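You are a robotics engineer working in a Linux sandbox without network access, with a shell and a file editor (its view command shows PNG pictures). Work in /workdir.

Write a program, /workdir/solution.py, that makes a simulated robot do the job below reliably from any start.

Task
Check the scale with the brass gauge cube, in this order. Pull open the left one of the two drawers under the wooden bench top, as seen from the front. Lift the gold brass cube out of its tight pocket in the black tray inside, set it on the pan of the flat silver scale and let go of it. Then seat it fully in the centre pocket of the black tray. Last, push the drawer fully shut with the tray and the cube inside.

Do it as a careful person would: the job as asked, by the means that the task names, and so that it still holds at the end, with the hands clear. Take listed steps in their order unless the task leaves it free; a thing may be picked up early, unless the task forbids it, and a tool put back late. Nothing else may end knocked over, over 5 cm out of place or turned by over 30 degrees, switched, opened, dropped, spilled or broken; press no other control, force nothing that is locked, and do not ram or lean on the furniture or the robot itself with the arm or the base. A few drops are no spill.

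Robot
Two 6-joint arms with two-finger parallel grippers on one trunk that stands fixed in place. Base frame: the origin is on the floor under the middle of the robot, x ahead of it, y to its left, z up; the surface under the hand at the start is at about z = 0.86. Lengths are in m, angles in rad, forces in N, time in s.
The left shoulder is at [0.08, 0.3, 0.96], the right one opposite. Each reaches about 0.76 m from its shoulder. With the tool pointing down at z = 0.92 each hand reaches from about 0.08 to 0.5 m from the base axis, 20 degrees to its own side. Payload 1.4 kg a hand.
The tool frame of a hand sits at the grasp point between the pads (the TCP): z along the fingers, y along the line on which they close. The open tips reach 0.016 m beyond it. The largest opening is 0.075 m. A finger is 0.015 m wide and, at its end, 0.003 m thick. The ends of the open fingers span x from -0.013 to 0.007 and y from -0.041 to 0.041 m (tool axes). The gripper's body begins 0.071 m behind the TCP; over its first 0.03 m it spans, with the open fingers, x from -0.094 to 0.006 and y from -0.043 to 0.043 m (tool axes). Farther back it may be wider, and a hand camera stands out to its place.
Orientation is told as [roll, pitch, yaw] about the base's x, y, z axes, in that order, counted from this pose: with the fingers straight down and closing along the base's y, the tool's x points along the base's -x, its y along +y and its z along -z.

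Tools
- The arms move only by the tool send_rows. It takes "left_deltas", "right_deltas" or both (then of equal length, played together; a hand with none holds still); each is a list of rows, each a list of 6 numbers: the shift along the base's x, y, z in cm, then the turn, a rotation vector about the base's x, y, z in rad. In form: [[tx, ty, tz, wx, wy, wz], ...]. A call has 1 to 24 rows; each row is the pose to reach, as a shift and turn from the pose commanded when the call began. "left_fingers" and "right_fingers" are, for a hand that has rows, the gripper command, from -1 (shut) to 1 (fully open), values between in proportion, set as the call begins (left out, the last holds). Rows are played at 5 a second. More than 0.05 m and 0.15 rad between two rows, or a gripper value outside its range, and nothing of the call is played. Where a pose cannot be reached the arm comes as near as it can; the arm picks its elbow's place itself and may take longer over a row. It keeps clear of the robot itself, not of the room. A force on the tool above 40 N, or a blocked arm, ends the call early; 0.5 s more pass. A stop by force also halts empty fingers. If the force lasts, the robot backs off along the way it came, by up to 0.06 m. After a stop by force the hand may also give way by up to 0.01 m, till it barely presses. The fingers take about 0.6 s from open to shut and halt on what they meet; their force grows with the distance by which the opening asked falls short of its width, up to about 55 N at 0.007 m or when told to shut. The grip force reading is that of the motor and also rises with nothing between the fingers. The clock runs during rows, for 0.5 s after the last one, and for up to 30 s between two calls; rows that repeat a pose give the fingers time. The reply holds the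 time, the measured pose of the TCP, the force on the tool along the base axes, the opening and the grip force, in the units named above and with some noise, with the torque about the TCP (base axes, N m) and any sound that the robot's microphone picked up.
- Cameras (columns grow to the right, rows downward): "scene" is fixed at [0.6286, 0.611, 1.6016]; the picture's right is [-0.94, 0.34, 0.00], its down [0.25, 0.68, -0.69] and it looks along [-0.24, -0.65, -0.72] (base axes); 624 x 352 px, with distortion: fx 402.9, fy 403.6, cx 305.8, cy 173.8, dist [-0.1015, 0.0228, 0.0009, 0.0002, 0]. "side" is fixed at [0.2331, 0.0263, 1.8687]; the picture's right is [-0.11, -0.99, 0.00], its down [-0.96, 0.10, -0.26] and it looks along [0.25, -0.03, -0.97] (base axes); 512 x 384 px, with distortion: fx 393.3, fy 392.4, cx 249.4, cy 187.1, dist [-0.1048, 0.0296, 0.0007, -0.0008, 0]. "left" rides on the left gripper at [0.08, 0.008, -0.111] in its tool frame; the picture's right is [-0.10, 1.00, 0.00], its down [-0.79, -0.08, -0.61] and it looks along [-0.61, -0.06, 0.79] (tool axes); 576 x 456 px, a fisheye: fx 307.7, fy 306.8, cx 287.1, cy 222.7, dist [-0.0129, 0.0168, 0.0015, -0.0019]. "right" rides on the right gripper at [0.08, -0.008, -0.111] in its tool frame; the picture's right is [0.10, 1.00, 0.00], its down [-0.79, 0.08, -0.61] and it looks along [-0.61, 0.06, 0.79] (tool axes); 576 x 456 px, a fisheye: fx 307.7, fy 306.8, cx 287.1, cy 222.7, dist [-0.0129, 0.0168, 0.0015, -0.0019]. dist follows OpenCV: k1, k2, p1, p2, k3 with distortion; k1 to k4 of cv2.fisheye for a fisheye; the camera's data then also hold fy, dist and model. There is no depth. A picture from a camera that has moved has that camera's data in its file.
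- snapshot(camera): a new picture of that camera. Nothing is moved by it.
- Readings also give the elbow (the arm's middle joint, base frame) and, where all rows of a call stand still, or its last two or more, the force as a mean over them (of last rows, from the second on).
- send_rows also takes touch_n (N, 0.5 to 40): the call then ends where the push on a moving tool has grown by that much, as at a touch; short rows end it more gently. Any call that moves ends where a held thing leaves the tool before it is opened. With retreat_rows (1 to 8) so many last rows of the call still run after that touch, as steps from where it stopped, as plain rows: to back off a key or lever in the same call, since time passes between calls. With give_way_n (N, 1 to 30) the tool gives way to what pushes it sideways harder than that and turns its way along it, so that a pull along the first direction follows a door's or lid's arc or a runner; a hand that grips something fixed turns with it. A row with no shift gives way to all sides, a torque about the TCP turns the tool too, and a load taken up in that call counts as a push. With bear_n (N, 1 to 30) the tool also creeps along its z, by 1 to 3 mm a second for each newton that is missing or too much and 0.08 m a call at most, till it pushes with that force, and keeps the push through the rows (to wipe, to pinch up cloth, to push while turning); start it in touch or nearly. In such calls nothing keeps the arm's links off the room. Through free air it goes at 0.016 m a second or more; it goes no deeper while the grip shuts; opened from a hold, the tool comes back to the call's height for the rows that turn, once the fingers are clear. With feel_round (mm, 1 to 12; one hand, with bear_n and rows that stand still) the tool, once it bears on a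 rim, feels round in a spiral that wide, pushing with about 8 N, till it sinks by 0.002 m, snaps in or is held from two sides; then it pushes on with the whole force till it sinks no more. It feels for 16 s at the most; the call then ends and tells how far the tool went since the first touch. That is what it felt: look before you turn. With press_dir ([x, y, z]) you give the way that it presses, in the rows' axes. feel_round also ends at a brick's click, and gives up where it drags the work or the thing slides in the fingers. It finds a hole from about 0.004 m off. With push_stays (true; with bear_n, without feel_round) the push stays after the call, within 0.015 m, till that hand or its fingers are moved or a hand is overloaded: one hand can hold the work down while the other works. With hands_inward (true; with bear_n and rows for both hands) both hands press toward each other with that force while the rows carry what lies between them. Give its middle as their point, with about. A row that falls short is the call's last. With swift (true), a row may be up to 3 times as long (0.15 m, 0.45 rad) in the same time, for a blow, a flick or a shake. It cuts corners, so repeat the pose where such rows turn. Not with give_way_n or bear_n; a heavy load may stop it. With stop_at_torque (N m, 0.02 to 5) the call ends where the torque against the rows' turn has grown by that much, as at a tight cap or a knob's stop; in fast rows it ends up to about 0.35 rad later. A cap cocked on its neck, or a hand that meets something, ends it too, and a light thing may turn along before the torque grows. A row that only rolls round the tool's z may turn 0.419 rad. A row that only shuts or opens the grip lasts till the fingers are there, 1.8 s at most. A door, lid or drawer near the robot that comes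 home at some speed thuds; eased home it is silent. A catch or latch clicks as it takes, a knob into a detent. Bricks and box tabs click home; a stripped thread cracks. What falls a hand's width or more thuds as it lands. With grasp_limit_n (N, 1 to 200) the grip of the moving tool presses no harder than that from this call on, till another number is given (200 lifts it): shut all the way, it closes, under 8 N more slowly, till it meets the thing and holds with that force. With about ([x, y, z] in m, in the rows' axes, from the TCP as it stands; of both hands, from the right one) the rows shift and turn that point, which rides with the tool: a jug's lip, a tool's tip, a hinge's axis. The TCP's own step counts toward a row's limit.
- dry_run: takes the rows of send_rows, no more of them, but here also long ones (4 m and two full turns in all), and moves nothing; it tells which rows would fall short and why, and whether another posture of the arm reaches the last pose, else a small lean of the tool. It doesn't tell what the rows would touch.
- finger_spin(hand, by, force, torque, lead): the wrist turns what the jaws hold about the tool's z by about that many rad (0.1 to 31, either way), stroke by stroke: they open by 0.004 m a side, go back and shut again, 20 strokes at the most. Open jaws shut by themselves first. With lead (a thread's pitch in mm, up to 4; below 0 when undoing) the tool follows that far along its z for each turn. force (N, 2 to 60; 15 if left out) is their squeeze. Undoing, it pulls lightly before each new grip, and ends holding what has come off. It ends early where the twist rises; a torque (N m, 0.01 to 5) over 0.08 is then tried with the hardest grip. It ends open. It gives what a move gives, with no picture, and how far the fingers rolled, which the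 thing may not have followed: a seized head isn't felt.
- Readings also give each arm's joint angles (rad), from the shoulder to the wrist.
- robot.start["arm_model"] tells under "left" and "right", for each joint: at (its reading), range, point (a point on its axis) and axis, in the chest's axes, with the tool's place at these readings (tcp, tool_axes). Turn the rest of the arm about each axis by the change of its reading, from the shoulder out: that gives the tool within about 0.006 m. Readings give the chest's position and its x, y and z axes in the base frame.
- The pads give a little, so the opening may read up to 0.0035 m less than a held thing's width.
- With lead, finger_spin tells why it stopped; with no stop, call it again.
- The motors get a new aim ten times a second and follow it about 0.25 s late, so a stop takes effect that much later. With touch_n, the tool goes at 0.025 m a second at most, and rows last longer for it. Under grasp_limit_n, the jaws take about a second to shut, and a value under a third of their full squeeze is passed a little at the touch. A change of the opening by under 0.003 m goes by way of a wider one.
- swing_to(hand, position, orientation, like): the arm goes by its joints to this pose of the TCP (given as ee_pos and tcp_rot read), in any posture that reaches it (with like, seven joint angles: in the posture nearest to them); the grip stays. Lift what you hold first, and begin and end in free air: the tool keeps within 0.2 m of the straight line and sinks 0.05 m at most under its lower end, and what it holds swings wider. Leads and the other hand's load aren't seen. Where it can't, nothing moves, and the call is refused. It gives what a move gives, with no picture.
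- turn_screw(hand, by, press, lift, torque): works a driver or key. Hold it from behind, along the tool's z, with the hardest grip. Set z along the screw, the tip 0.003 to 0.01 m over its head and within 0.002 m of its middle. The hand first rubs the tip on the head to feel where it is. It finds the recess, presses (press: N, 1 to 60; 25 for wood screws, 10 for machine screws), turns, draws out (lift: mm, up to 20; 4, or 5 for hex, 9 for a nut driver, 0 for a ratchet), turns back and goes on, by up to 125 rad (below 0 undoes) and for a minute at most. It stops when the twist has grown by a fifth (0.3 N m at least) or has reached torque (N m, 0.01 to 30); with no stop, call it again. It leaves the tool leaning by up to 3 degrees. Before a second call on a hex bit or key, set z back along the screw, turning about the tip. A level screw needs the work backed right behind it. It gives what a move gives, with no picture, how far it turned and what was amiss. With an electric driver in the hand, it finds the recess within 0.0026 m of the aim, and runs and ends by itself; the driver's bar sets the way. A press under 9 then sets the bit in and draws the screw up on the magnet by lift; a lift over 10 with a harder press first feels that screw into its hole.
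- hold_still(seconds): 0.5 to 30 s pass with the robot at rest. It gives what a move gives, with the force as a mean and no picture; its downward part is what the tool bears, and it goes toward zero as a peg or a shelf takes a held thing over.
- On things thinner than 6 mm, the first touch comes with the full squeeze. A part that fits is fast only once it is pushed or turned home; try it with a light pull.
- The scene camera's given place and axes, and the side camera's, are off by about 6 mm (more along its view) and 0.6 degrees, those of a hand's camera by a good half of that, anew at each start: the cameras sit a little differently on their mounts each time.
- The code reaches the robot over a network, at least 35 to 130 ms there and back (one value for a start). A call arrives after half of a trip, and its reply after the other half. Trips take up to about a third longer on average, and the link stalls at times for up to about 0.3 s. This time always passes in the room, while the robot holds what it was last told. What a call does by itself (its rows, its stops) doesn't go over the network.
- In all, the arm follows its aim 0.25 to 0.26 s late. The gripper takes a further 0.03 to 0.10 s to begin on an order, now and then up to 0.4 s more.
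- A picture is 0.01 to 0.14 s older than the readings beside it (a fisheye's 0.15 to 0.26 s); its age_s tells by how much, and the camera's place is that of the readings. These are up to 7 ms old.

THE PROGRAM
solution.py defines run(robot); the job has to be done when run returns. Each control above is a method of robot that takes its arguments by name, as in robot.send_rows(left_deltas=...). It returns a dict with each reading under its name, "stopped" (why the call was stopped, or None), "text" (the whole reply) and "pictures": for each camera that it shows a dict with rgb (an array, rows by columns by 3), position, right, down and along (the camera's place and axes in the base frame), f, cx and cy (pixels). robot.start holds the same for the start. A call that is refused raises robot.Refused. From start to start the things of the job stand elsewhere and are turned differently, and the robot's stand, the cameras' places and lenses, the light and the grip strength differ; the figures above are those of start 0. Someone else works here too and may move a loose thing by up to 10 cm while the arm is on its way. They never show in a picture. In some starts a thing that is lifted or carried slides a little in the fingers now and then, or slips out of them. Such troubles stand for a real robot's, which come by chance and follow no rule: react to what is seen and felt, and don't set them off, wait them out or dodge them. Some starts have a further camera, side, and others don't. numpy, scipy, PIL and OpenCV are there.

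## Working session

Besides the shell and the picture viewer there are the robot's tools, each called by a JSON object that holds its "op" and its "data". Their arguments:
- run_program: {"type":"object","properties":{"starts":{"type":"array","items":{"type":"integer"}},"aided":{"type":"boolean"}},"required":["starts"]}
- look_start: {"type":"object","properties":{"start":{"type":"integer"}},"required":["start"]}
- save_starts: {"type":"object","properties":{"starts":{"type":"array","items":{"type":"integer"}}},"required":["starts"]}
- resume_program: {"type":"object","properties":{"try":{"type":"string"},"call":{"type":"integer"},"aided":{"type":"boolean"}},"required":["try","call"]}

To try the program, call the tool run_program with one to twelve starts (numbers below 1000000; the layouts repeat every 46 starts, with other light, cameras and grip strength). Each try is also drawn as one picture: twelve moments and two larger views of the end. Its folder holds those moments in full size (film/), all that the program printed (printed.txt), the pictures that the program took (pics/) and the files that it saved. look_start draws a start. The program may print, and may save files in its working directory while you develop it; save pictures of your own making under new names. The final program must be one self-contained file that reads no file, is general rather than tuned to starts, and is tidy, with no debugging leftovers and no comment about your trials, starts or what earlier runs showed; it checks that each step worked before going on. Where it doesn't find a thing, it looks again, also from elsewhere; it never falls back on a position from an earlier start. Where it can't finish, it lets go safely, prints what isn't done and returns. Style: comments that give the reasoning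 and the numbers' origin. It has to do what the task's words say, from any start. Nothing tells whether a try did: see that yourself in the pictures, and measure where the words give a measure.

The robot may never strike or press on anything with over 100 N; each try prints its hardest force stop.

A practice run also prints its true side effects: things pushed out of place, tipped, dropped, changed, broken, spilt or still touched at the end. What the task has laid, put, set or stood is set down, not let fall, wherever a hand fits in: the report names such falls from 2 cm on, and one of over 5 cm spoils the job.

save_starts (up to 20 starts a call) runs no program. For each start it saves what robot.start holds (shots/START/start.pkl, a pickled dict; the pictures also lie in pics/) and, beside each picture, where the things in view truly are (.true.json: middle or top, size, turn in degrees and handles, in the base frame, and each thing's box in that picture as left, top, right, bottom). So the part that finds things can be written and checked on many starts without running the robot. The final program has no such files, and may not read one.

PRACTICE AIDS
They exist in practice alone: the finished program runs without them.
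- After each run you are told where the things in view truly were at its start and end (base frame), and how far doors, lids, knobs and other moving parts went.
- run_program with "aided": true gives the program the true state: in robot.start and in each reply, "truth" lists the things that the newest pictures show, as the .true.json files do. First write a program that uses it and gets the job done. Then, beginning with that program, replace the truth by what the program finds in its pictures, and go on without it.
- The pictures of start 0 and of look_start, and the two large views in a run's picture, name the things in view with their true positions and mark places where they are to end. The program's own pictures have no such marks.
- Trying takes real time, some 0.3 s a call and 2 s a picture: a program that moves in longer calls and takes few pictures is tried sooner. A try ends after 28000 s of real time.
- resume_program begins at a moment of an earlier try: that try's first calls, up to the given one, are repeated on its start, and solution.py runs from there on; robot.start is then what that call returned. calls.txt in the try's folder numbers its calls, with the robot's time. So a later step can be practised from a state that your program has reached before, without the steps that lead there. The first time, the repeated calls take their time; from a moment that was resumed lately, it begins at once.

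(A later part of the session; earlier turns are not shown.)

View /tmp/m.png

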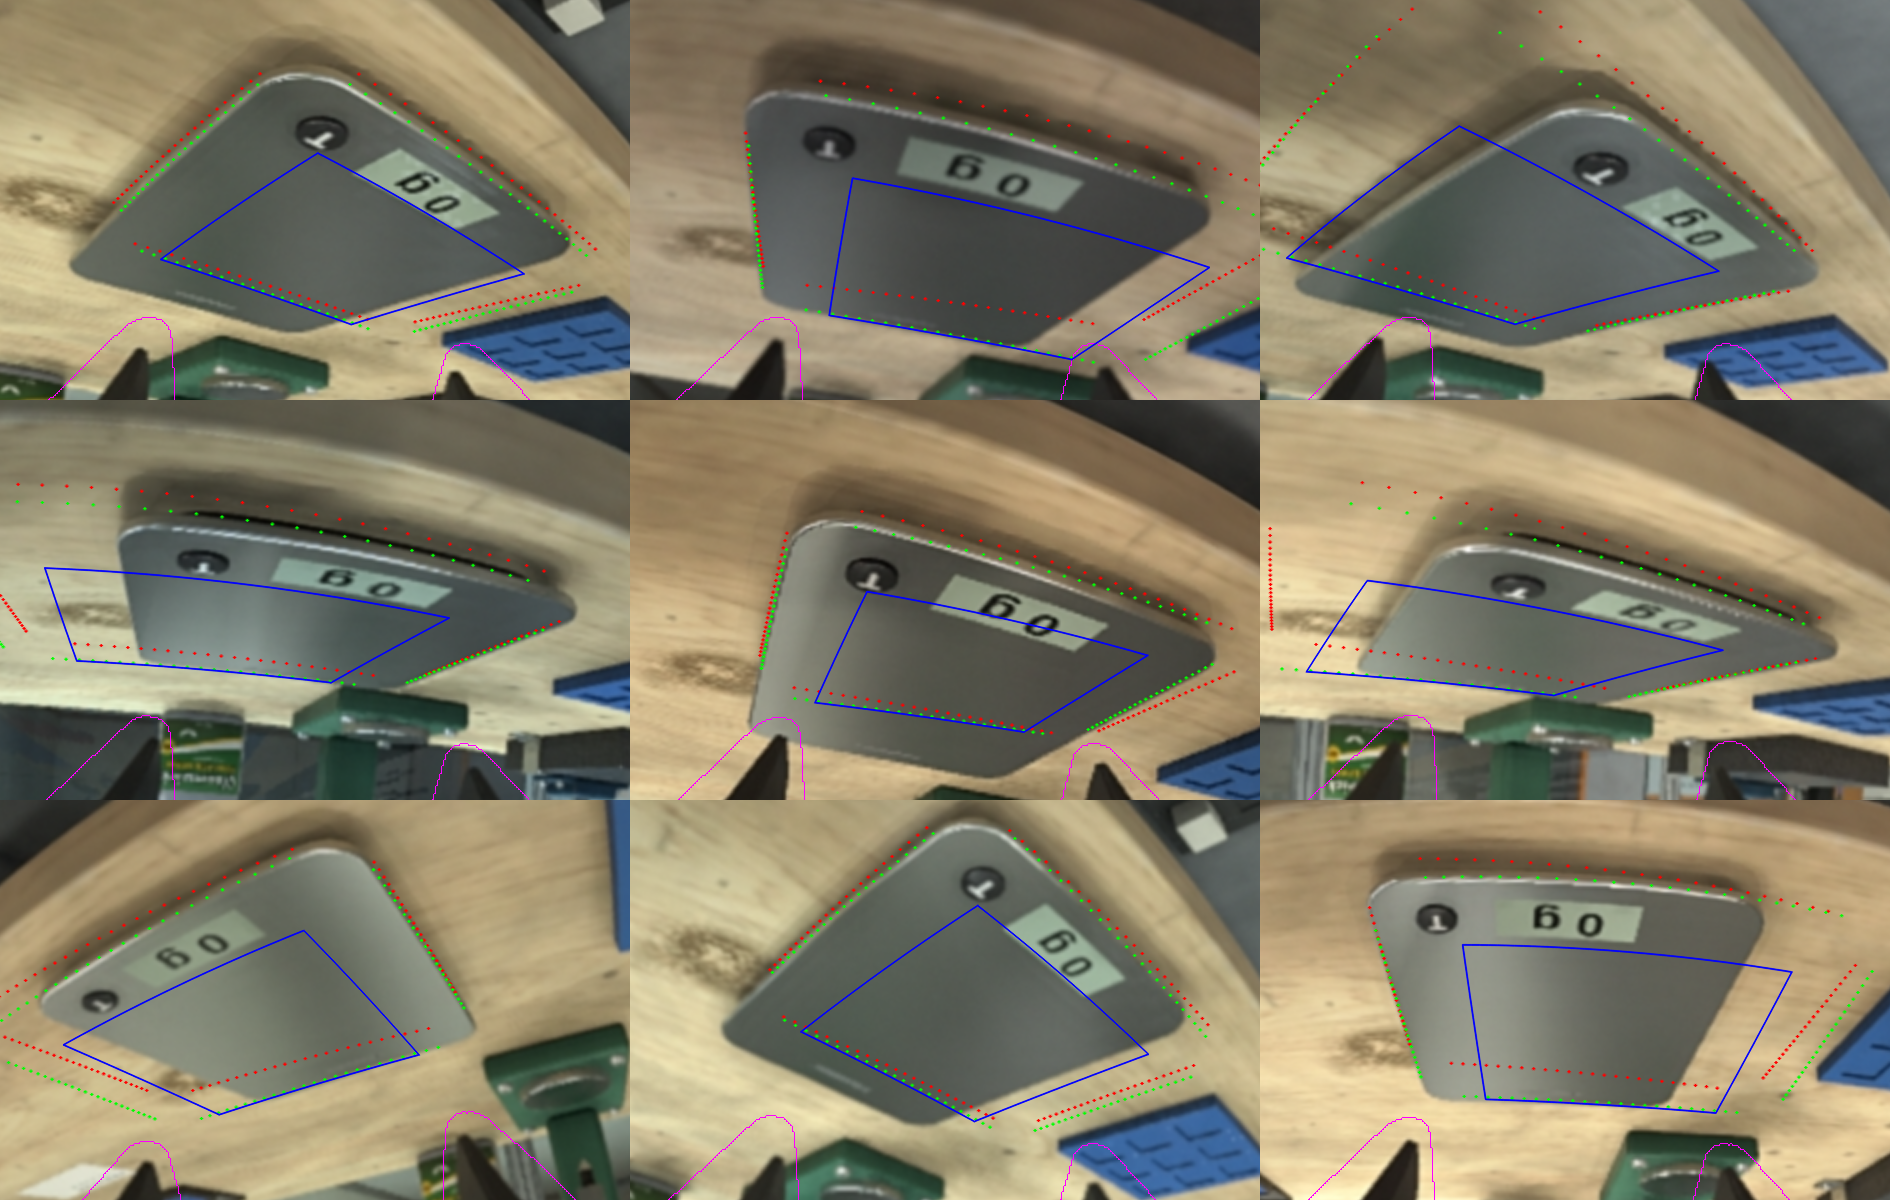

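```bash
cd /workdir && wc -l src/*.py tools/*.py && cat src/10_geometry.py src/20_world.py src/30_vision.py
```

```text
   83 src/10_geometry.py
   26 src/20_world.py
  252 src/30_vision.py
   78 src/40_arm.py
   87 src/50_room.py
  155 src/60_motion.py
   55 src/70_plan.py
   79 src/core0.py
   61 src/exp1.py
   33 src/exp2.py
   18 tools/cam.py
   27 tools/devlog.py
   39 tools/explib.py
   32 tools/kin.py
    6 tools/lay.py
   23 tools/lib.py
   16 tools/mont.py
    7 tools/truth.py
   18 tools/wire.py
 1095 total
import itertools
import time
from typing import NamedTuple

import cv2
import numpy as np
from scipy.spatial.transform import Rotation

# ---------------------------------------------------------------------------
# Poses
# ---------------------------------------------------------------------------

DEG = np.pi / 180
UP = np.array([0.0, 0.0, 1.0])
TOOL_DOWN = np.diag([-1.0, 1.0, -1.0])  # the tool's axes at roll = pitch = yaw = 0


def about(axis, angle):
    """Rotation matrices about axis 0, 1 or 2, for one angle or an array of them."""
    angle = np.asarray(angle, float)
    i, j = (axis + 1) % 3, (axis + 2) % 3
    R = np.zeros(angle.shape + (3, 3))
    R[..., axis, axis] = 1
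    R[..., i, i] = R[..., j, j] = np.cos(angle)
    R[..., j, i] = np.sin(angle)
    R[..., i, j] = -np.sin(angle)
    return R


def turn(vector):
    return Rotation.from_rotvec(np.array(vector, float)).as_matrix()


def turn_vector(R):
    return Rotation.from_matrix(R).as_rotvec()


def unit(vectors):
    return vectors / np.maximum(np.linalg.norm(vectors, axis=-1, keepdims=True), 1e-12)


def wrapped(angle, period=2 * np.pi):
    return (angle + period / 2) % period - period / 2


class Pose(NamedTuple):
    """A frame: its origin p, and its axes as the columns of R."""
    p: np.ndarray
    R: np.ndarray

    def place(self, points):
        return np.asarray(points, float) @ self.R.T + self.p

    def local(self, points):
        return (np.asarray(points, float) - self.p) @ self.R

    def __matmul__(self, other):
        return Pose(self.place(other.p), self.R @ other.R)

    def inverse(self):
        return Pose(-self.p @ self.R, self.R.T)

    def shifted(self, by):
        return Pose(self.p + by, self.R)

    @property
    def yaw(self):
        return np.arctan2(self.R[1, 0] - self.R[0, 1], self.R[0, 0] + self.R[1, 1])


def upright(p, yaw=0.0):
    return Pose(np.array(p, float), about(2, yaw))


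def pointing(yaw, tilt):
    """Tool axes with the fingers tilted from straight down toward the heading yaw.
    The jaws close level, and the hand's camera hangs on the side opposite the heading."""
    return about(2, yaw) @ about(1, -np.asarray(tilt)) @ TOOL_DOWN


def corners(low, high):
    return np.array(list(itertools.product(*zip(low, high))), float)


# ---------------------------------------------------------------------------
# Sizes of the things (m).  Where they stand is always found in the pictures.
# ---------------------------------------------------------------------------

# The bench's frame lies on the floor under the middle of the shut left handle:
# x runs into the bench, y to the left as seen from the front.
BENCH_TOP, SLAB_BOTTOM = 0.86, 0.825
BENCH_EDGE = -0.016                     # the top overhangs the handle by this much
BENCH_LEFT_END = 0.446
HANDLE_HEIGHT = 0.758
PANEL_FRONT, PANEL_BACK = 0.037, 0.055  # the two faces of the drawer's front panel
PANEL_BOTTOM, PANEL_TOP = 0.70, 0.815
DRAWER_HALF_WIDTH = 0.33                # to the inner faces of its side walls
DRAWER_FLOOR, WALL_TOP = 0.707, 0.795
DRAWER_TRAVEL = 0.445

CUBE, CUBE_ROUNDING = 0.025, 0.001
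# The tray's frame lies in the middle of its top face; it has 3 x 3 pockets.
TRAY_SIDE, TRAY_THICKNESS = 0.136, 0.011
POCKET_PITCH, POCKET_SIDE, POCKET_DEPTH = 0.042, 0.028, 0.003
TRAY_TOP = DRAWER_FLOOR + TRAY_THICKNESS
# The scale's frame lies in the middle of its top face, with x away from the display.
SCALE_SIZE, SCALE_TOP, SCALE_PLATE = (0.17, 0.22), 0.878, 0.008
PAN_MIDDLE, PAN_SIZE = np.array([0.018, 0.0, 0.0]), np.array([0.14, 0.146])


# ---------------------------------------------------------------------------
# Pictures
# ---------------------------------------------------------------------------

# The corners of one finger in the tool's frame, with y counted from its pad.
FINGER = np.array([[0.007, 0, 0.016], [-0.013, 0, 0.016], [0.007, 0.003, 0.016],
                   [-0.013, 0.003, 0.016], [0.007, 0.022, -0.045], [-0.032, 0, -0.014],
                   [0.007, 0, -0.058], [0.007, 0.022, -0.058], [-0.09, 0, -0.038],
                   [-0.09, 0.022, -0.038]])


class View:
    """One picture, with its camera's place as the robot reckons it."""

    def __init__(self, picture, tool=None, gap=None):
        self.eye = np.array(picture["position"], float)
        self.axes = np.array([picture[name] for name in ("right", "down", "along")], float)
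        self.focal = np.array([picture["f"], picture.get("fy", picture["f"])])
        self.middle = np.array([picture["cx"], picture["cy"]])
        self.dist = np.r_[picture.get("dist", []), np.zeros(5)][:5]
        self.fisheye = picture.get("model") == "fisheye"
        self.rgb = cv2.GaussianBlur(picture["rgb"].astype(np.float32), (0, 0), 0.6)
        red, green, blue = np.moveaxis(self.rgb, -1, 0)
        grey = (red + green + blue) / 3
        # Shadows scale a picture, so edges are weighed by ratios: the log of the
        # brightness, and the share of red over blue (high for wood, highest for brass).
        self.light = np.log(grey + 8)
        self.warmth = (red - blue) / (red + blue + 16)
        self.free = np.pad(np.ones((grey.shape[0] - 6, grey.shape[1] - 6), np.float32), 3)
        if self.fisheye:  # the lens leaves the picture's corners black
            rows, columns = np.indices(grey.shape)
            self.free[np.hypot(columns - self.middle[0], rows - self.middle[1]) > 315] = 0
        self.whole = self.free.copy()
        if tool is not None:
            for side in (1, -1):
                self.hide(tool.place((FINGER + [0, gap / 2, 0]) * [1, side, 1]))
            self.hide(tool.place(corners((-0.094, -0.06, -0.11), (0.007, 0.06, -0.055))))

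    def project(self, points):
        x, y, z = np.moveaxis((np.asarray(points, float) - self.eye) @ self.axes.T, -1, 0)
        k = self.dist
        if self.fisheye:
            radius = np.maximum(np.hypot(x, y), 1e-9)
            angle = np.arctan2(radius, z)
            s = angle * (1 + np.polyval([k[3], k[2], k[1], k[0], 0], angle ** 2)) / radius
            flat, ahead = np.stack([x * s, y * s], -1), angle < 1.7
        else:
            x, y = x / np.maximum(z, 1e-3), y / np.maximum(z, 1e-3)
            r2 = x * x + y * y
            s = 1 + np.polyval([k[4], k[1], k[0], 0], r2)
            flat = np.stack([x * s + 2 * k[2] * x * y + k[3] * (r2 + 2 * x * x),
                             y * s + 2 * k[3] * x * y + k[2] * (r2 + 2 * y * y)], -1)
            ahead = (z > 0.01) & (r2 < 2.5)
        return np.where(ahead[..., None], flat * self.focal + self.middle, -1000.0)

    def ray(self, pixel):
        K = np.array([[self.focal[0], 0, self.middle[0]], [0, self.focal[1], self.middle[1]],
                      [0, 0, 1]])
        pixel = np.array(pixel, float).reshape(1, 1, 2)
        flat = (cv2.fisheye.undistortPoints(pixel, K, self.dist[:4]) if self.fisheye
                else cv2.undistortPoints(pixel, K, self.dist))
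        return unit(np.r_[flat.ravel(), 1] @ self.axes)

    def hide(self, solid, rim=6):
        """Mark what lies behind a convex solid as unusable; the rim (px) allows for
        the camera's seat on its mount."""
        mix = np.linspace(0, 1, 6)[:, None, None, None]  # a fisheye bends the edges
        pixels = self.project(mix * solid + (1 - mix) * solid[:, None]).reshape(-1, 2)
        hull = cv2.convexHull(pixels[pixels[:, 0] > -1000].round().astype(np.int32))
        cv2.fillConvexPoly(self.free, hull, 0)
        cv2.polylines(self.free, [hull], True, 0, 2 * rim + 1)


def sample(image, pixels):
    """The image's values at an array of (column, row) pairs; zero outside it."""
    grid = np.asarray(pixels, np.float32).reshape(len(pixels), -1, 2)
    values = cv2.remap(image, grid, None, cv2.INTER_LINEAR)
    return values.reshape(pixels.shape[:-1] + image.shape[2:])


def find_rectangle(view, image, step, size, guess, span, yaws, cell=0.002):
    """Search the level plane through guess for a rectangle that is lower in image than its
    surroundings, by about step.  Gives its pose and the share of its outline that shows."""
    half = np.round(np.array(size) / 2 / cell).astype(int)
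    strip, count = 4, int(span / cell)
    x, y = [np.arange(-n, n + 1) * cell for n in half + count + strip]
    grid = np.stack(np.broadcast_arrays(x[:, None], y, 0.0), -1)
    best = (guess, 0.0)
    for yaw in yaws:
        frame = upright(guess.p, guess.yaw + yaw)
        pixels = view.project(frame.place(grid))
        values, free = sample(image, pixels), sample(view.free, pixels)
        score = 0
        for axis, side in itertools.product((0, 1), (1, -1)):
            out, back = (np.roll(values, -s * side * strip // 2, axis) for s in (1, -1))
            rise = np.clip((out - back) / step, -0.5, 1)
            rise *= np.roll(free, strip // 2, axis) * np.roll(free, -strip // 2, axis)
            length = 2 * half[1 - axis] + 1
            along = cv2.blur(rise, (length, 3) if axis == 0 else (3, length))
            score = score + np.roll(along, -side * half[axis], axis) / 4
        inner = tuple(slice(n + strip, -n - strip) for n in half)
        at = np.unravel_index(np.argmax(score[inner]), score[inner].shape)
        if score[inner][at] > best[1]:
            best = (Pose(frame.place(grid[inner][at]), frame.R), float(score[inner][at]))
    return best


def edge(start, end, rising, step, count):
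    """Rows of (point, direction, the way in which the image rises across it, usual rise)."""
    start, end = np.array(start, float), np.array(end, float)
    points = start + (np.arange(count)[:, None] + 0.5) / count * (end - start)
    return np.c_[points, np.tile(np.r_[unit(end - start), rising, step], (count, 1))]


def fit_edges(view, image, edges_from, guess, shift, lean, reaches, usable=None):
    """Move a model from guess until its edges lie on the picture's (robust Gauss-Newton).
    shift and lean say how far off the guess may be, per axis of the model; reaches (px)
    how far each round searches across the edges.  Gives the pose and the share of the
    edge points in view that found their edge."""
    spread = np.r_[np.broadcast_to(shift, 3), np.broadcast_to(lean, 3)]
    change, support = np.zeros(6), 0.0
    for reach in reaches:
        pose = guess @ Pose(change[:3], turn(change[3:]))
        edges = edges_from(pose.local(view.eye))
        points, usual = edges[:, :3], edges[:, 9]
        pixels = view.project(pose.place(points))
        along, rising = (view.project(pose.place(points + 1e-4 * edges[:, k:k + 3])) - pixels
                         for k in (3, 6))
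        along = unit(along)
        across = unit(rising - along * np.sum(rising * along, -1, keepdims=True))
        offsets = np.arange(-reach - 1, reach + 1.01, 0.5)
        line = pixels[:, None] + offsets[:, None] * across[:, None]
        profile = np.mean([sample(image, line + k * along[:, None]) for k in range(-2, 3)], 0)
        free = sample(view.free if usable is None else usable, line) > 0.99
        rise = (profile[:, 4:] - profile[:, :-4]) * free[:, 4:] * free[:, :-4]
        rise /= usual[:, None]
        offsets, seen = offsets[2:-2], free[:, len(offsets) // 2]
        if seen.sum() < 10:
            return guess, 0.0
        # Of several edges take a near one; the square root keeps a harsh one from winning.
        merit = np.sqrt(np.maximum(rise, 0)) * (1 - 0.3 * (offsets / reach) ** 2)
        peak = (rise[:, 1:-1] >= rise[:, :-2]) & (rise[:, 1:-1] >= rise[:, 2:])
        at = 1 + np.argmax(merit[:, 1:-1] * peak, 1)
        rows = np.arange(len(at))
        before, top, after = (rise[rows, at + k] for k in (-1, 0, 1))
        found = offsets[at] + 0.25 * np.clip((after - before) / np.maximum(
            2 * top - before - after, 1e-6), -1, 1)
        trust = np.clip(top, 0, 1) * seen * peak[rows, at - 1]
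        slopes = np.stack([np.sum((view.project(
            (guess @ Pose(c[:3], turn(c[3:]))).place(points)) - pixels) * across, -1) / 1e-4
            for c in change + 1e-4 * np.eye(6)], -1)
        move = np.zeros(6)
        for width in np.geomspace(reach, max(reach / 5, 0.6), 6):
            # Neighbouring points share their errors, so each counts as good to 2 widths.
            weights = trust / (1 + ((found - slopes @ move) / width) ** 2) ** 2 / (2 * width) ** 2
            move = np.linalg.solve((slopes.T * weights) @ slopes + np.diag(spread ** -2.0),
                                   (slopes.T * weights) @ found - change / spread ** 2)
        change += move
        support = np.mean(((abs(found - slopes @ move) < 1) & (trust > 0.35))[seen])
    return guess @ Pose(change[:3], turn(change[3:])), float(support)


def slide_edges(view, image, edges, guess, shifts, yaws=(0.0,), width=0.002):
    """Try a model at each shift and yaw from guess.  Gives the pose at which its edges show
    best, and how well, from 0 to 1; edges mostly out of view count for less."""
    best = (guess, 0.0)
    for yaw in yaws:
        frame = guess @ upright((0, 0, 0), yaw)
        points = edges[:, :3] + np.asarray(shifts)[:, None]
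        high, low = (view.project(frame.place(points + sign * width * edges[:, 6:9]))
                     for sign in (1, -1))
        seen = sample(view.free, high) * sample(view.free, low)
        rise = np.tanh((sample(image, high) - sample(image, low)) / edges[:, 9])
        scores = np.sum(rise * seen, 1) / np.maximum(seen.sum(1), len(edges) / 3)
        if scores.max() > best[1]:
            best = (frame @ upright(shifts[np.argmax(scores)]), float(scores.max()))
    return best


SIDES = [(np.array([x, y, 0.0]), np.array([-y, x, 0.0]))
         for x, y in ((1, 0), (0, 1), (-1, 0), (0, -1))]  # (outward, along) of a square


def tray_outline(eye):
    """The dark tray against the lighter floor: a side that faces the eye shows down to its foot."""
    edges, half = [], TRAY_SIDE / 2
    for out, along in SIDES:
        middle = out * half - UP * TRAY_THICKNESS * (eye @ out > half)
        edges.append(edge(middle - along * half, middle + along * half, out, 0.15, 24))
    return np.vstack(edges)


def scale_outline(eye):
    """The grey plate against the wood, without its rounded corners."""
    edges, half = [], np.r_[np.array(SCALE_SIZE) / 2, 0]
    for out, along in SIDES:
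        middle = out * half - UP * SCALE_PLATE * (eye @ out > abs(out @ half))
        reach = along * (abs(along @ half) - 0.02)
        edges.append(edge(middle - reach, middle + reach, out, 0.05, 24))
    return np.vstack(edges)


def gold_patches(view):
    """Middles and areas (px) of the patches that have the colour of brass: both red and
    green far above blue.  On this measure wood stays under 0.22 and brass is over 0.35."""
    red, green, blue = np.moveaxis(view.rgb, -1, 0)
    gold = (np.minimum(red, 1.1 * green) - blue) / (red + blue + 16) * (red > 0.97 * green)
    count, labels, stats, _ = cv2.connectedComponentsWithStats((gold > 0.27).astype(np.uint8))
    patches = []
    for label in np.flatnonzero(stats[1:, cv2.CC_STAT_AREA] >= 12) + 1:
        # A glint bleaches part of a face, so take the patch's convex hull.
        hull = cv2.convexHull(cv2.findNonZero((labels == label).astype(np.uint8)))
        moments = cv2.moments(hull)
        if moments["m00"] > 0:
            patches.append((np.array([moments["m10"], moments["m01"]]) / moments["m00"],
                            moments["m00"] + cv2.arcLength(hull, True) / 2))
    return patches


def fit_cube(view, guess, shift, lean, reaches=(10, 6, 4, 3, 2, 2)):
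    """Fit the cube's outline, and the creases between its faces, to the picture."""
    red, green, blue = np.moveaxis(view.rgb, -1, 0)
    radius = np.linalg.norm(view.project(guess.p + CUBE * view.axes[0]) - view.project(guess.p))
    angles = np.linspace(0, 2 * np.pi, 60)
    ring = view.project(guess.p) + 1.1 * radius * np.c_[np.cos(angles), np.sin(angles)]
    # Linear in the colours, so that blur does not shift its edges, and zero on the
    # background.  A face that mirrors a lamp turns white, and counts by its brightness.
    gold = np.maximum(red - blue - np.median(sample(view.warmth, ring)) * (red + blue),
                      0.6 * (green - 1.6 * np.percentile(sample(green, ring), 80)))
    normals = np.vstack([np.eye(3), -np.eye(3)])
    shade = sample(green, view.project(guess.place(normals * CUBE / 2)))

    def cube_edges(eye):
        facing = np.sum(unit(eye - normals * CUBE / 2) * normals, 1)
        edges = []
        for a, b in itertools.permutations(range(6), 2):
            along, out = np.cross(normals[a], normals[b]), normals[a] + normals[b]
            if facing[a] < 0 or not along.any():
                continue
            axis, half = out * (CUBE / 2 - CUBE_ROUNDING), along * CUBE * 0.42
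            if facing[b] < 0:
                sideways = unit(np.cross(eye - axis, along))
                middle = axis + CUBE_ROUNDING * sideways * np.sign(sideways @ out)
                edges.append(edge(middle - half, middle + half, -out, 12, 8))
            elif shade[a] > shade[b] + 15 and min(facing[a], facing[b]) > 0.25:
                middle = axis + CUBE_ROUNDING * unit(out)
                edges.append(edge(middle - half, middle + half, normals[a] - normals[b], 30, 6))
        return np.vstack(edges)

    return fit_edges(view, gold, cube_edges, guess, shift, lean, reaches, view.whole)
```

```bash
cd /workdir && cat src/40_arm.py src/50_room.py src/60_motion.py src/70_plan.py
```

```text
# ---------------------------------------------------------------------------
# The arms' build (lengths and ranges from the robot's arm model)
# ---------------------------------------------------------------------------

SIGN = {"left": 1, "right": -1}
SHOULDER = {side: np.array([0.06, 0.3 * sign, 0.96]) for side, sign in SIGN.items()}
SHOULDER_OFFSET, UPPER_ARM, WRIST_LINK = 0.02, 0.264, 0.074
FOREARM, FOREARM_CRANK = np.hypot(0.245, 0.06), np.arctan2(0.06, 0.245)
WRIST_TO_TCP = np.array([0.044, 0, 0.1663])
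# Joints: heading, lift, elbow bend, nod, sway, roll.
JOINT_LOW = np.array([-2.5, -1.535, 0, -1.535, -1.535, -2.059])
JOINT_HIGH = np.array([2.5, 2.059, 2.81, 1.535, 1.535, 2.059])


def joints_for(side, P, R):
    """Joint angles for tool poses, and the room left: the angle to the nearest joint limit,
    where a centimetre of spare reach counts as 0.2 rad.  Negative means out of reach."""
    wrist = P - R @ WRIST_TO_TCP - SHOULDER[side]
    heading = np.arctan2(wrist[..., 1], wrist[..., 0])
    M = about(2, -heading) @ R @ TOOL_DOWN
    pitch = np.arctan2(M[..., 0, 2], M[..., 2, 2])
    sway = -np.arcsin(np.clip(M[..., 1, 2], -1, 1))
    roll = np.arctan2(M[..., 1, 0], M[..., 1, 1])
    out = np.hypot(wrist[..., 0], wrist[..., 1]) - SHOULDER_OFFSET + WRIST_LINK * np.sin(pitch)
    up = wrist[..., 2] + WRIST_LINK * np.cos(pitch)
    span = np.hypot(out, up)
    bend = np.arccos(np.clip((span ** 2 - UPPER_ARM ** 2 - FOREARM ** 2)
                             / (2 * UPPER_ARM * FOREARM), -1, 1))
    lift = np.arctan2(out, up) - np.arctan2(FOREARM * np.sin(bend),
                                            UPPER_ARM + FOREARM * np.cos(bend))
    nod = wrapped(pitch - lift - bend - FOREARM_CRANK + np.pi)
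    joints = np.stack([heading, lift, bend, nod, sway, roll], -1)
    room = np.minimum(joints - JOINT_LOW, JOINT_HIGH - joints)
    room[..., 2] = np.minimum(20 * (UPPER_ARM + FOREARM - span), JOINT_HIGH[2] - bend)
    return joints, room.min(-1)


def chain(side, joints):
    """Tool places and axes for joint angles, and points along the arm."""
    heading, lift, bend, nod, sway, roll = np.moveaxis(joints, -1, 0)
    pitch = nod + lift + bend + FOREARM_CRANK - np.pi
    plane = about(2, heading)

    def way(angle):
        return plane[..., 0] * np.sin(angle)[..., None] + UP * np.cos(angle)[..., None]

    elbow = SHOULDER[side] + SHOULDER_OFFSET * plane[..., 0] + UPPER_ARM * way(lift)
    knuckle = elbow + FOREARM * way(lift + bend)
    wrist = knuckle - WRIST_LINK * way(pitch)
    motor = wrist + 0.06 * way(pitch + np.pi / 2)
    R = plane @ about(1, pitch) @ about(0, sway) @ about(2, roll) @ TOOL_DOWN
    along = [elbow + share * (knuckle - elbow) for share in (0, 0.25, 0.5, 0.75, 1)]
    return wrist + R @ WRIST_TO_TCP, R, np.stack(along + [wrist, motor], -2)


ARM_RADII = [0.05, 0.04, 0.04, 0.04, 0.05, 0.04, 0.04]
# Balls (x, y, z, radius) in the tool's frame that cover a finger (y from its pad; the
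# first two are its tip), and the gripper's body with the camera on its stalk.
FINGER_BALLS = np.array([[0.003, 0.001, 0.012, 0.004], [-0.009, 0.001, 0.012, 0.004],
                         [-0.001, 0.005, -0.018, 0.008], [-0.026, 0.005, -0.02, 0.008],
                         [-0.004, 0.011, -0.046, 0.012], [-0.045, 0.011, -0.04, 0.012],
                         [-0.08, 0.011, -0.049, 0.012]])
BODY_BALLS = np.array([[x, y, -0.078, 0.021] for x in (-0.014, -0.074) for y in (-0.026, 0.026)]
                      + [[-0.044, 0, z, 0.031] for z in (-0.105, -0.135)]
                      + [[x, 0, -0.117, 0.012] for x in (0.0, 0.03, 0.055)]
                      + [[0.085, 0, -0.118, 0.021]])
TIPS, FINGERS = 4, 2 * len(FINGER_BALLS)  # so many of an arm's balls come first


def balls(side, joints, gap):
    """Middles and radii of balls that cover the arm at these joint angles."""
    P, R, arm = chain(side, joints)
    fingers = (FINGER_BALLS + [0, gap / 2, 0, 0])[:, None] * [[1, 1, 1, 1], [1, -1, 1, 1]]
    hand = np.vstack([fingers.reshape(-1, 4), BODY_BALLS])
    middles = P[..., None, :] + hand[:, :3] @ np.swapaxes(R, -1, -2)
    return np.concatenate([middles, arm], -2), np.r_[hand[:, 3], ARM_RADII]


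# ---------------------------------------------------------------------------
# Obstacles
# ---------------------------------------------------------------------------

# Boxes as (low corner, high corner).  The robot's own: shoulder beam, column and mast.
TRUNK = [((-0.07, -0.425, 0.81), (0.167, 0.425, 0.89)), ((-0.07, -0.07, 0), (0.07, 0.07, 0.81)),
         ((-0.06, -0.03, 0.89), (0.0, 0.03, 2.0))]
# The bench: its top, what is under it, the second drawer's handle, and the tall
# instruments along its back.
BENCH = [((BENCH_EDGE, -1.2, SLAB_BOTTOM), (0.8, BENCH_LEFT_END, BENCH_TOP)),
         ((PANEL_FRONT, -1.2, 0), (0.8, BENCH_LEFT_END, SLAB_BOTTOM)),
         ((-0.006, -0.78, 0.745), (PANEL_FRONT, -0.64, 0.77)),
         ((0.28, -1.2, BENCH_TOP), (0.8, BENCH_LEFT_END, 1.4))]
DRAWER = [((PANEL_FRONT, -0.35, PANEL_BOTTOM), (PANEL_BACK, 0.35, PANEL_TOP)),
          ((PANEL_BACK, -0.34, PANEL_BOTTOM), (0.55, -DRAWER_HALF_WIDTH, WALL_TOP)),
          ((PANEL_BACK, DRAWER_HALF_WIDTH, PANEL_BOTTOM), (0.55, 0.34, WALL_TOP)),
          ((PANEL_BACK, -0.34, PANEL_BOTTOM), (0.55, 0.34, DRAWER_FLOOR))]
HANDLE = [((-0.006, -0.07, 0.745), (PANEL_FRONT, 0.07, 0.77))]
# The tray is as high as the cubes in it, and the scale as its button.
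TRAY = [((-TRAY_SIDE / 2, -TRAY_SIDE / 2, -TRAY_THICKNESS),
         (TRAY_SIDE / 2, TRAY_SIDE / 2, CUBE - POCKET_DEPTH))]
SCALE = [((-SCALE_SIZE[0] / 2, -SCALE_SIZE[1] / 2, BENCH_TOP - SCALE_TOP),
          (SCALE_SIZE[0] / 2, SCALE_SIZE[1] / 2, 0.003))]
FORWARD = np.array([1.0, 0.0, 0.0])


def distance(points, boxes):
    """From each point to the nearest box; negative inside one."""
    nearest = np.inf
    for low, high in boxes:
        x, y, z = (np.maximum(a - points[..., i], points[..., i] - b)
                   for i, (a, b) in enumerate(zip(low, high)))
        outside = np.sqrt(np.maximum(x, 0) ** 2 + np.maximum(y, 0) ** 2 + np.maximum(z, 0) ** 2)
        nearest = np.minimum(nearest, outside + np.minimum(np.maximum(np.maximum(x, y), z), 0))
    return nearest


class Room:
    """What is known of the workplace.  Places of things are kept in the bench's frame."""

    def __init__(self):
        self.opening = 0.0
        self.tray = None
        self.scale = None
        self.arms = []

    def clearance(self, arm, joints, gap, working=False, opening=None):
        """The least distance of the arm from anything, for each set of joint angles.
        At work, the fingertips may touch, and the fingers may go between the cubes."""
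        middles, radii = balls(arm.side, joints, gap)
        on_bench = arm.bench.local(middles)
        opening = np.asarray(self.opening if opening is None else opening)
        in_drawer = on_bench + opening[..., None, None] * FORWARD
        # The controller keeps a centimetre or so from the trunk by itself.
        found = [distance(middles, TRUNK) - 0.01, distance(on_bench, BENCH + self.clutter()),
                 distance(in_drawer, DRAWER)]
        fine = [distance(in_drawer, HANDLE)]
        if self.tray is not None:
            fine.append(distance(self.tray.local(on_bench), TRAY))
        if self.scale is not None:
            found.append(distance(self.scale.local(on_bench), SCALE))
        found = np.min(found, 0)
        first = FINGERS if working else 0
        found[..., first:] = np.minimum(found, np.min(fine, 0))[..., first:]
        least = (found - radii)[..., TIPS if working else 0:].min(-1)
        for other in self.arms:
            if other is not arm:
                there, sizes = balls(other.side, other.joints, other.gap)
                box = [((there - sizes[:, None]).min(0), (there + sizes[:, None]).max(0))]
                least = np.minimum(least, (distance(middles, box) - radii).min(-1))
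        return least

    def clutter(self):
        """Hand tools up to 0.09 m high may lie on the top, except right beside the scale."""
        if self.scale is None:
            return [((0.0, -1.2, BENCH_TOP), (0.8, BENCH_LEFT_END, BENCH_TOP + 0.09))]
        return [((0.0, low, BENCH_TOP), (0.8, high, BENCH_TOP + 0.09)) for low, high in
                ((-1.2, self.scale.p[1] - 0.22), (self.scale.p[1] + 0.33, BENCH_LEFT_END))]

    def overhang(self, points):
        """How far points lie outside the ground plan of the open drawer and the top behind it."""
        side = DRAWER_HALF_WIDTH - 0.04
        plan = [((PANEL_BACK - self.opening + 0.04, -side, 0), (0.8, side, 2)),
                ((BENCH_EDGE + 0.04, -1.2, 0), (0.8, side, 2))]
        return np.maximum(distance(points, plan), 0)


# ---------------------------------------------------------------------------
# Moving
# ---------------------------------------------------------------------------

FULL_GAP = 0.075


class Trouble(Exception):
    """A step did not work out; its caller may look again and retry."""


class Arm:
    """One arm.  Its poses are in the base frame as this arm's readings tell it."""

    def __init__(self, robot, side, room):
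        self.robot, self.side, self.room = robot, side, room
        self.bench = None
        self.read(robot.start)
        self.aim = self.pose
        picture = robot.start["pictures"][side]
        self.mount = self.camera_pose(picture).inverse() @ self.pose
        self.random = np.random.default_rng(0)
        room.arms.append(self)

    @staticmethod
    def camera_pose(picture):
        axes = np.array([picture[name] for name in ("right", "down", "along")], float)
        return Pose(np.array(picture["position"], float), turn(turn_vector(axes.T)))

    def read(self, reply):
        R = Rotation.from_euler("xyz", reply[self.side + "_tcp_rot"]).as_matrix() @ TOOL_DOWN
        self.pose = Pose(np.array(reply[self.side + "_ee_pos"], float), R)
        self.gap = reply[self.side + "_finger_gap"]

    @property
    def joints(self):
        return joints_for(self.side, *self.pose)[0]

    def look(self):
        time.sleep(0.4)  # a picture is up to 0.26 s old, and the arm has only just stopped
        picture = self.robot.snapshot(camera=self.side)["pictures"][self.side]
        self.pose = self.camera_pose(picture) @ self.mount
        return View(picture, self.pose, self.gap)

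    def within_reach(self, pose):
        joints, room = joints_for(self.side, *pose)
        if room > 0.02:
            return pose
        low = JOINT_LOW + [0.02, 0.02, 0.12, 0.02, 0.02, 0.02]  # never a dead straight elbow
        straighter = max(low[2] - joints[2], 0)
        joints = joints - straighter / 2 * np.array([0, 1, 0, 1, 0, 0])
        return Pose(*chain(self.side, np.clip(joints, low, JOINT_HIGH - 0.02))[:2])

    def follow(self, poses, gap=None, **options):
        """Play poses, five a second.  Tells whether the arm got through them."""
        if gap is not None:
            options[self.side + "_fingers"] = float(np.clip(2 * gap / FULL_GAP - 1, -1, 1))
        for first in range(0, len(poses), 24):
            part = poses[first:first + 24]
            rows = [np.r_[100 * (p - self.aim.p), turn_vector(R @ self.aim.R.T)].tolist()
                    for p, R in part]
            reply = self.robot.send_rows(**{self.side + "_deltas": rows}, **options)
            self.read(reply)
            if reply["stopped"] or "out of reach" in reply["text"]:
                self.aim = self.pose  # the command now lies about where the tool got to
                return False
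            self.aim = part[-1]
        return True

    def line(self, goal, step=0.02, **options):
        """Command a straight way to goal, in rows of at most step (m) and 0.12 rad."""
        goal = self.within_reach(goal)
        shift, spin = goal.p - self.aim.p, turn_vector(goal.R @ self.aim.R.T)
        count = 1 + int(max(np.linalg.norm(shift) / step, np.linalg.norm(spin) / 0.12))
        return self.follow([Pose(self.aim.p + share * shift, turn(share * spin) @ self.aim.R)
                            for share in np.arange(1, count + 1) / count], **options)

    def grip(self, gap, **options):
        self.follow([self.aim] * 4, gap, **options)

    def nudge(self, goal, step=0.01, **options):
        """Move by what is missing to goal.  Friction and sag hold the tool off its command;
        that lead is kept, up to 0.02 m and 0.1 rad, which also bounds any push."""
        lead, twist = self.aim.p - self.pose.p, turn_vector(self.aim.R @ self.pose.R.T)
        lead *= min(1, 0.02 / max(np.linalg.norm(lead), 1e-9))
        twist *= min(1, 0.1 / max(np.linalg.norm(twist), 1e-9))
        return self.line(Pose(goal.p + lead, turn(twist) @ goal.R), step, **options)

    def settle(self, goal, tolerance=0.002, rounds=3, **options):
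        for _ in range(rounds):
            if not self.nudge(goal, **options):
                return False
            if np.linalg.norm(goal.p - self.pose.p) < tolerance:
                break
        return True

    def route(self, goal, gap, loaded):
        """Joint angles at the corners of a short way to goal that keeps off the obstacles:
        two corners between its ends are drawn at random, ever nearer the best so far."""
        start, (end, room) = joints_for(self.side, *self.aim)[0], joints_for(self.side, *goal)
        if room < -0.2:
            raise Trouble(f"a place is out of the {self.side} arm's reach")
        end = joints_for(self.side, *self.within_reach(goal))[0]
        best = np.linspace(start, end, 4)
        for spread in (0, 0.5, 0.3, 0.2, 0.1, 0.05):
            ways = np.tile(best, (150 if spread else 1, 1, 1))
            ways[1:, 1:3] = np.clip(ways[1:, 1:3] + spread * (
                self.random.normal(size=(len(ways) - 1, 1, 6))
                + 0.6 * self.random.normal(size=(len(ways) - 1, 2, 6))),
                JOINT_LOW + [0.1, 0.1, 0.3, 0.1, 0.1, 0.1], JOINT_HIGH - 0.1)
            joints = np.concatenate([np.linspace(ways[:, i], ways[:, i + 1], 12, axis=1)
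                                     for i in range(3)], 1)
            P = chain(self.side, joints)[0]
            steps = (np.linalg.norm(np.diff(P, axis=1), axis=-1)
                     + 0.1 * np.linalg.norm(np.diff(joints, axis=1), axis=-1))
            clear = self.room.clearance(self, joints, gap)
            # The readings may be 0.02 m off, so coming within 0.05 m begins to cost.
            toll = 1 + (np.maximum(0.05 - clear, 0) / 0.01) ** 2 + 200 * (clear < 0)
            if loaded:  # carry low, and over a surface
                toll += 300 * self.room.overhang(self.bench.local(P)) + 10 * np.maximum(
                    P[..., 2] - SCALE_TOP, 0)
            choice = np.argmin(np.sum(steps * (toll[:, 1:] + toll[:, :-1]), 1))
            best, clear = ways[choice], clear[choice]
            if not spread and not loaded and clear.min() > 0.045:
                break
        if clear.min() < min(clear[0], clear[-1], 0.015) - 0.01:
            raise Trouble(f"the {self.side} arm finds no free way")
        return best

    def swing(self, corners_, step, gap=None):
        """Go through joint angles in rows of at most step (m) and 0.13 rad."""
        fine = np.vstack([np.linspace(a, b, 200) for a, b in zip(corners_, corners_[1:])])
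        P, R, _ = chain(self.side, fine)
        turns = np.linalg.norm(turn_vector(R[1:] @ np.swapaxes(R[:-1], 1, 2)), axis=-1)
        rows = np.cumsum(np.maximum(np.linalg.norm(np.diff(P, axis=0), axis=-1) / step,
                                    turns / 0.13))
        picks = np.searchsorted(rows, np.linspace(0, rows[-1], int(rows[-1]) + 2)[1:-1]) + 1
        return self.follow([Pose(P[i], R[i]) for i in [*picks, -1]], gap)

    def travel(self, goal, gap=None, loaded=False):
        """Go to goal round the obstacles."""
        for _ in range(3):
            way = self.route(goal, max(self.gap, gap or 0), loaded)
            if self.swing(way, 0.025 if loaded else 0.04, gap):
                return
        raise Trouble(f"the {self.side} arm was stopped on its way")

    def park(self):
        """Fold the arm up at its own side, out of the other's way."""
        sign = SIGN[self.side]
        rest = Pose(np.array([0.24, 0.44 * sign, 1.1]), pointing(0.65 * sign, 35 * DEG))
        if np.linalg.norm(self.aim.p - rest.p) > 0.02:
            self.travel(rest)


# ---------------------------------------------------------------------------
# Choosing poses
# ---------------------------------------------------------------------------

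EYE = np.array([0.08, 0.0, -0.111])     # a hand's camera in its tool's frame
SIGHT = np.array([-0.31, 0.0, 0.951])   # the middle of its view that the gripper leaves free
HANDLE_GAP = 0.05


def vantage(arm, target, range_, tilt, swing=0.0):
    """A pose from which the arm's camera sees target (bench frame) from about range_ away,
    with the fingers near this tilt, and its cost.  swing asks for a view from one side."""
    point = arm.bench.place(target)
    toward = np.arctan2(*(point - SHOULDER[arm.side])[1::-1])
    turns, tilts, ranges = np.array(list(itertools.product(
        np.arange(-60, 61, 15) * DEG, np.arange(0, 61, 5) * DEG, (1, 1.15, 1.3, 1.5)))).T
    R = pointing(toward + turns, tilts)
    P = point - (range_ * ranges)[:, None] * (R @ SIGHT) - R @ EYE
    joints, room = joints_for(arm.side, P, R)
    clear = arm.room.clearance(arm, joints, FULL_GAP)
    askew = wrapped(toward + turns - arm.bench.yaw - swing)
    cost = (abs(tilts - tilt) + 0.3 * abs(askew) + ranges + 10 * np.maximum(0.25 - room, 0)
            + 100 * np.maximum(0.05 - clear, 0))
    best = np.argmin(cost)
    return Pose(P[best], R[best]), cost[best]


def plan_pull(arm):
    """The arm's best way to draw the handle out: (merit, tool poses in the bench's frame).
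    The jaws close on the bar from above and below, nearly level to pass under the top,
    and pivot down about it on the way so that the wrist stays off the trunk."""
    out = np.arange(0, DRAWER_TRAVEL - 0.015, 0.01)
    options = np.array(list(itertools.product(
        (-90, 90), range(-40, 41, 10), (70, 78, 86), (10, 20, 30, 45, 60), (-0.02, 0, 0.02))))
    roll, swivel, first, last = options.T[:4, :, None] * DEG
    aside = options[:, 4:]
    tilt = first + (last - first) * np.clip((out - 0.03) / 0.35, 0, 1)
    R = pointing(0, tilt) @ about(2, roll) @ about(1, swivel)
    P = np.stack(np.broadcast_arrays(0.003 - out, aside, HANDLE_HEIGHT), -1)
    joints, room = joints_for(arm.side, arm.bench.place(P), arm.bench.R @ R)
    before = joints_for(arm.side, arm.bench.place(P[:, 0] - 0.1 * R[:, 0, :, 2]),
                        arm.bench.R @ R[:, 0])[1]
    usable = np.flatnonzero((room[:, 0] > 0) & (before > 0.1))
    if not len(usable):
        return -np.inf, []
    joints, room = joints[usable], room[usable]
    free = arm.room.clearance(arm, joints, 0.012, True, out) > 0.008
    count = np.cumprod(free & ((room > 0.15) | (out < 0.03)), 1).sum(1)
    under_top = arm.room.clearance(arm, joints[:, 0], HANDLE_GAP, True, 0.0)
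    merit = (0.01 * count + 3 * np.minimum(under_top, 0.02) + 0.2 * np.minimum(room[:, 0], 0.3)
             - (0.05 * abs(swivel) + 0.5 * abs(aside) + 0.02 * (first - last))[usable, 0])
    best = np.argmax(merit)
    return merit[best], [Pose(p, r) for p, r in zip(P[usable[best]], R[usable[best]])][:count[best]]
```

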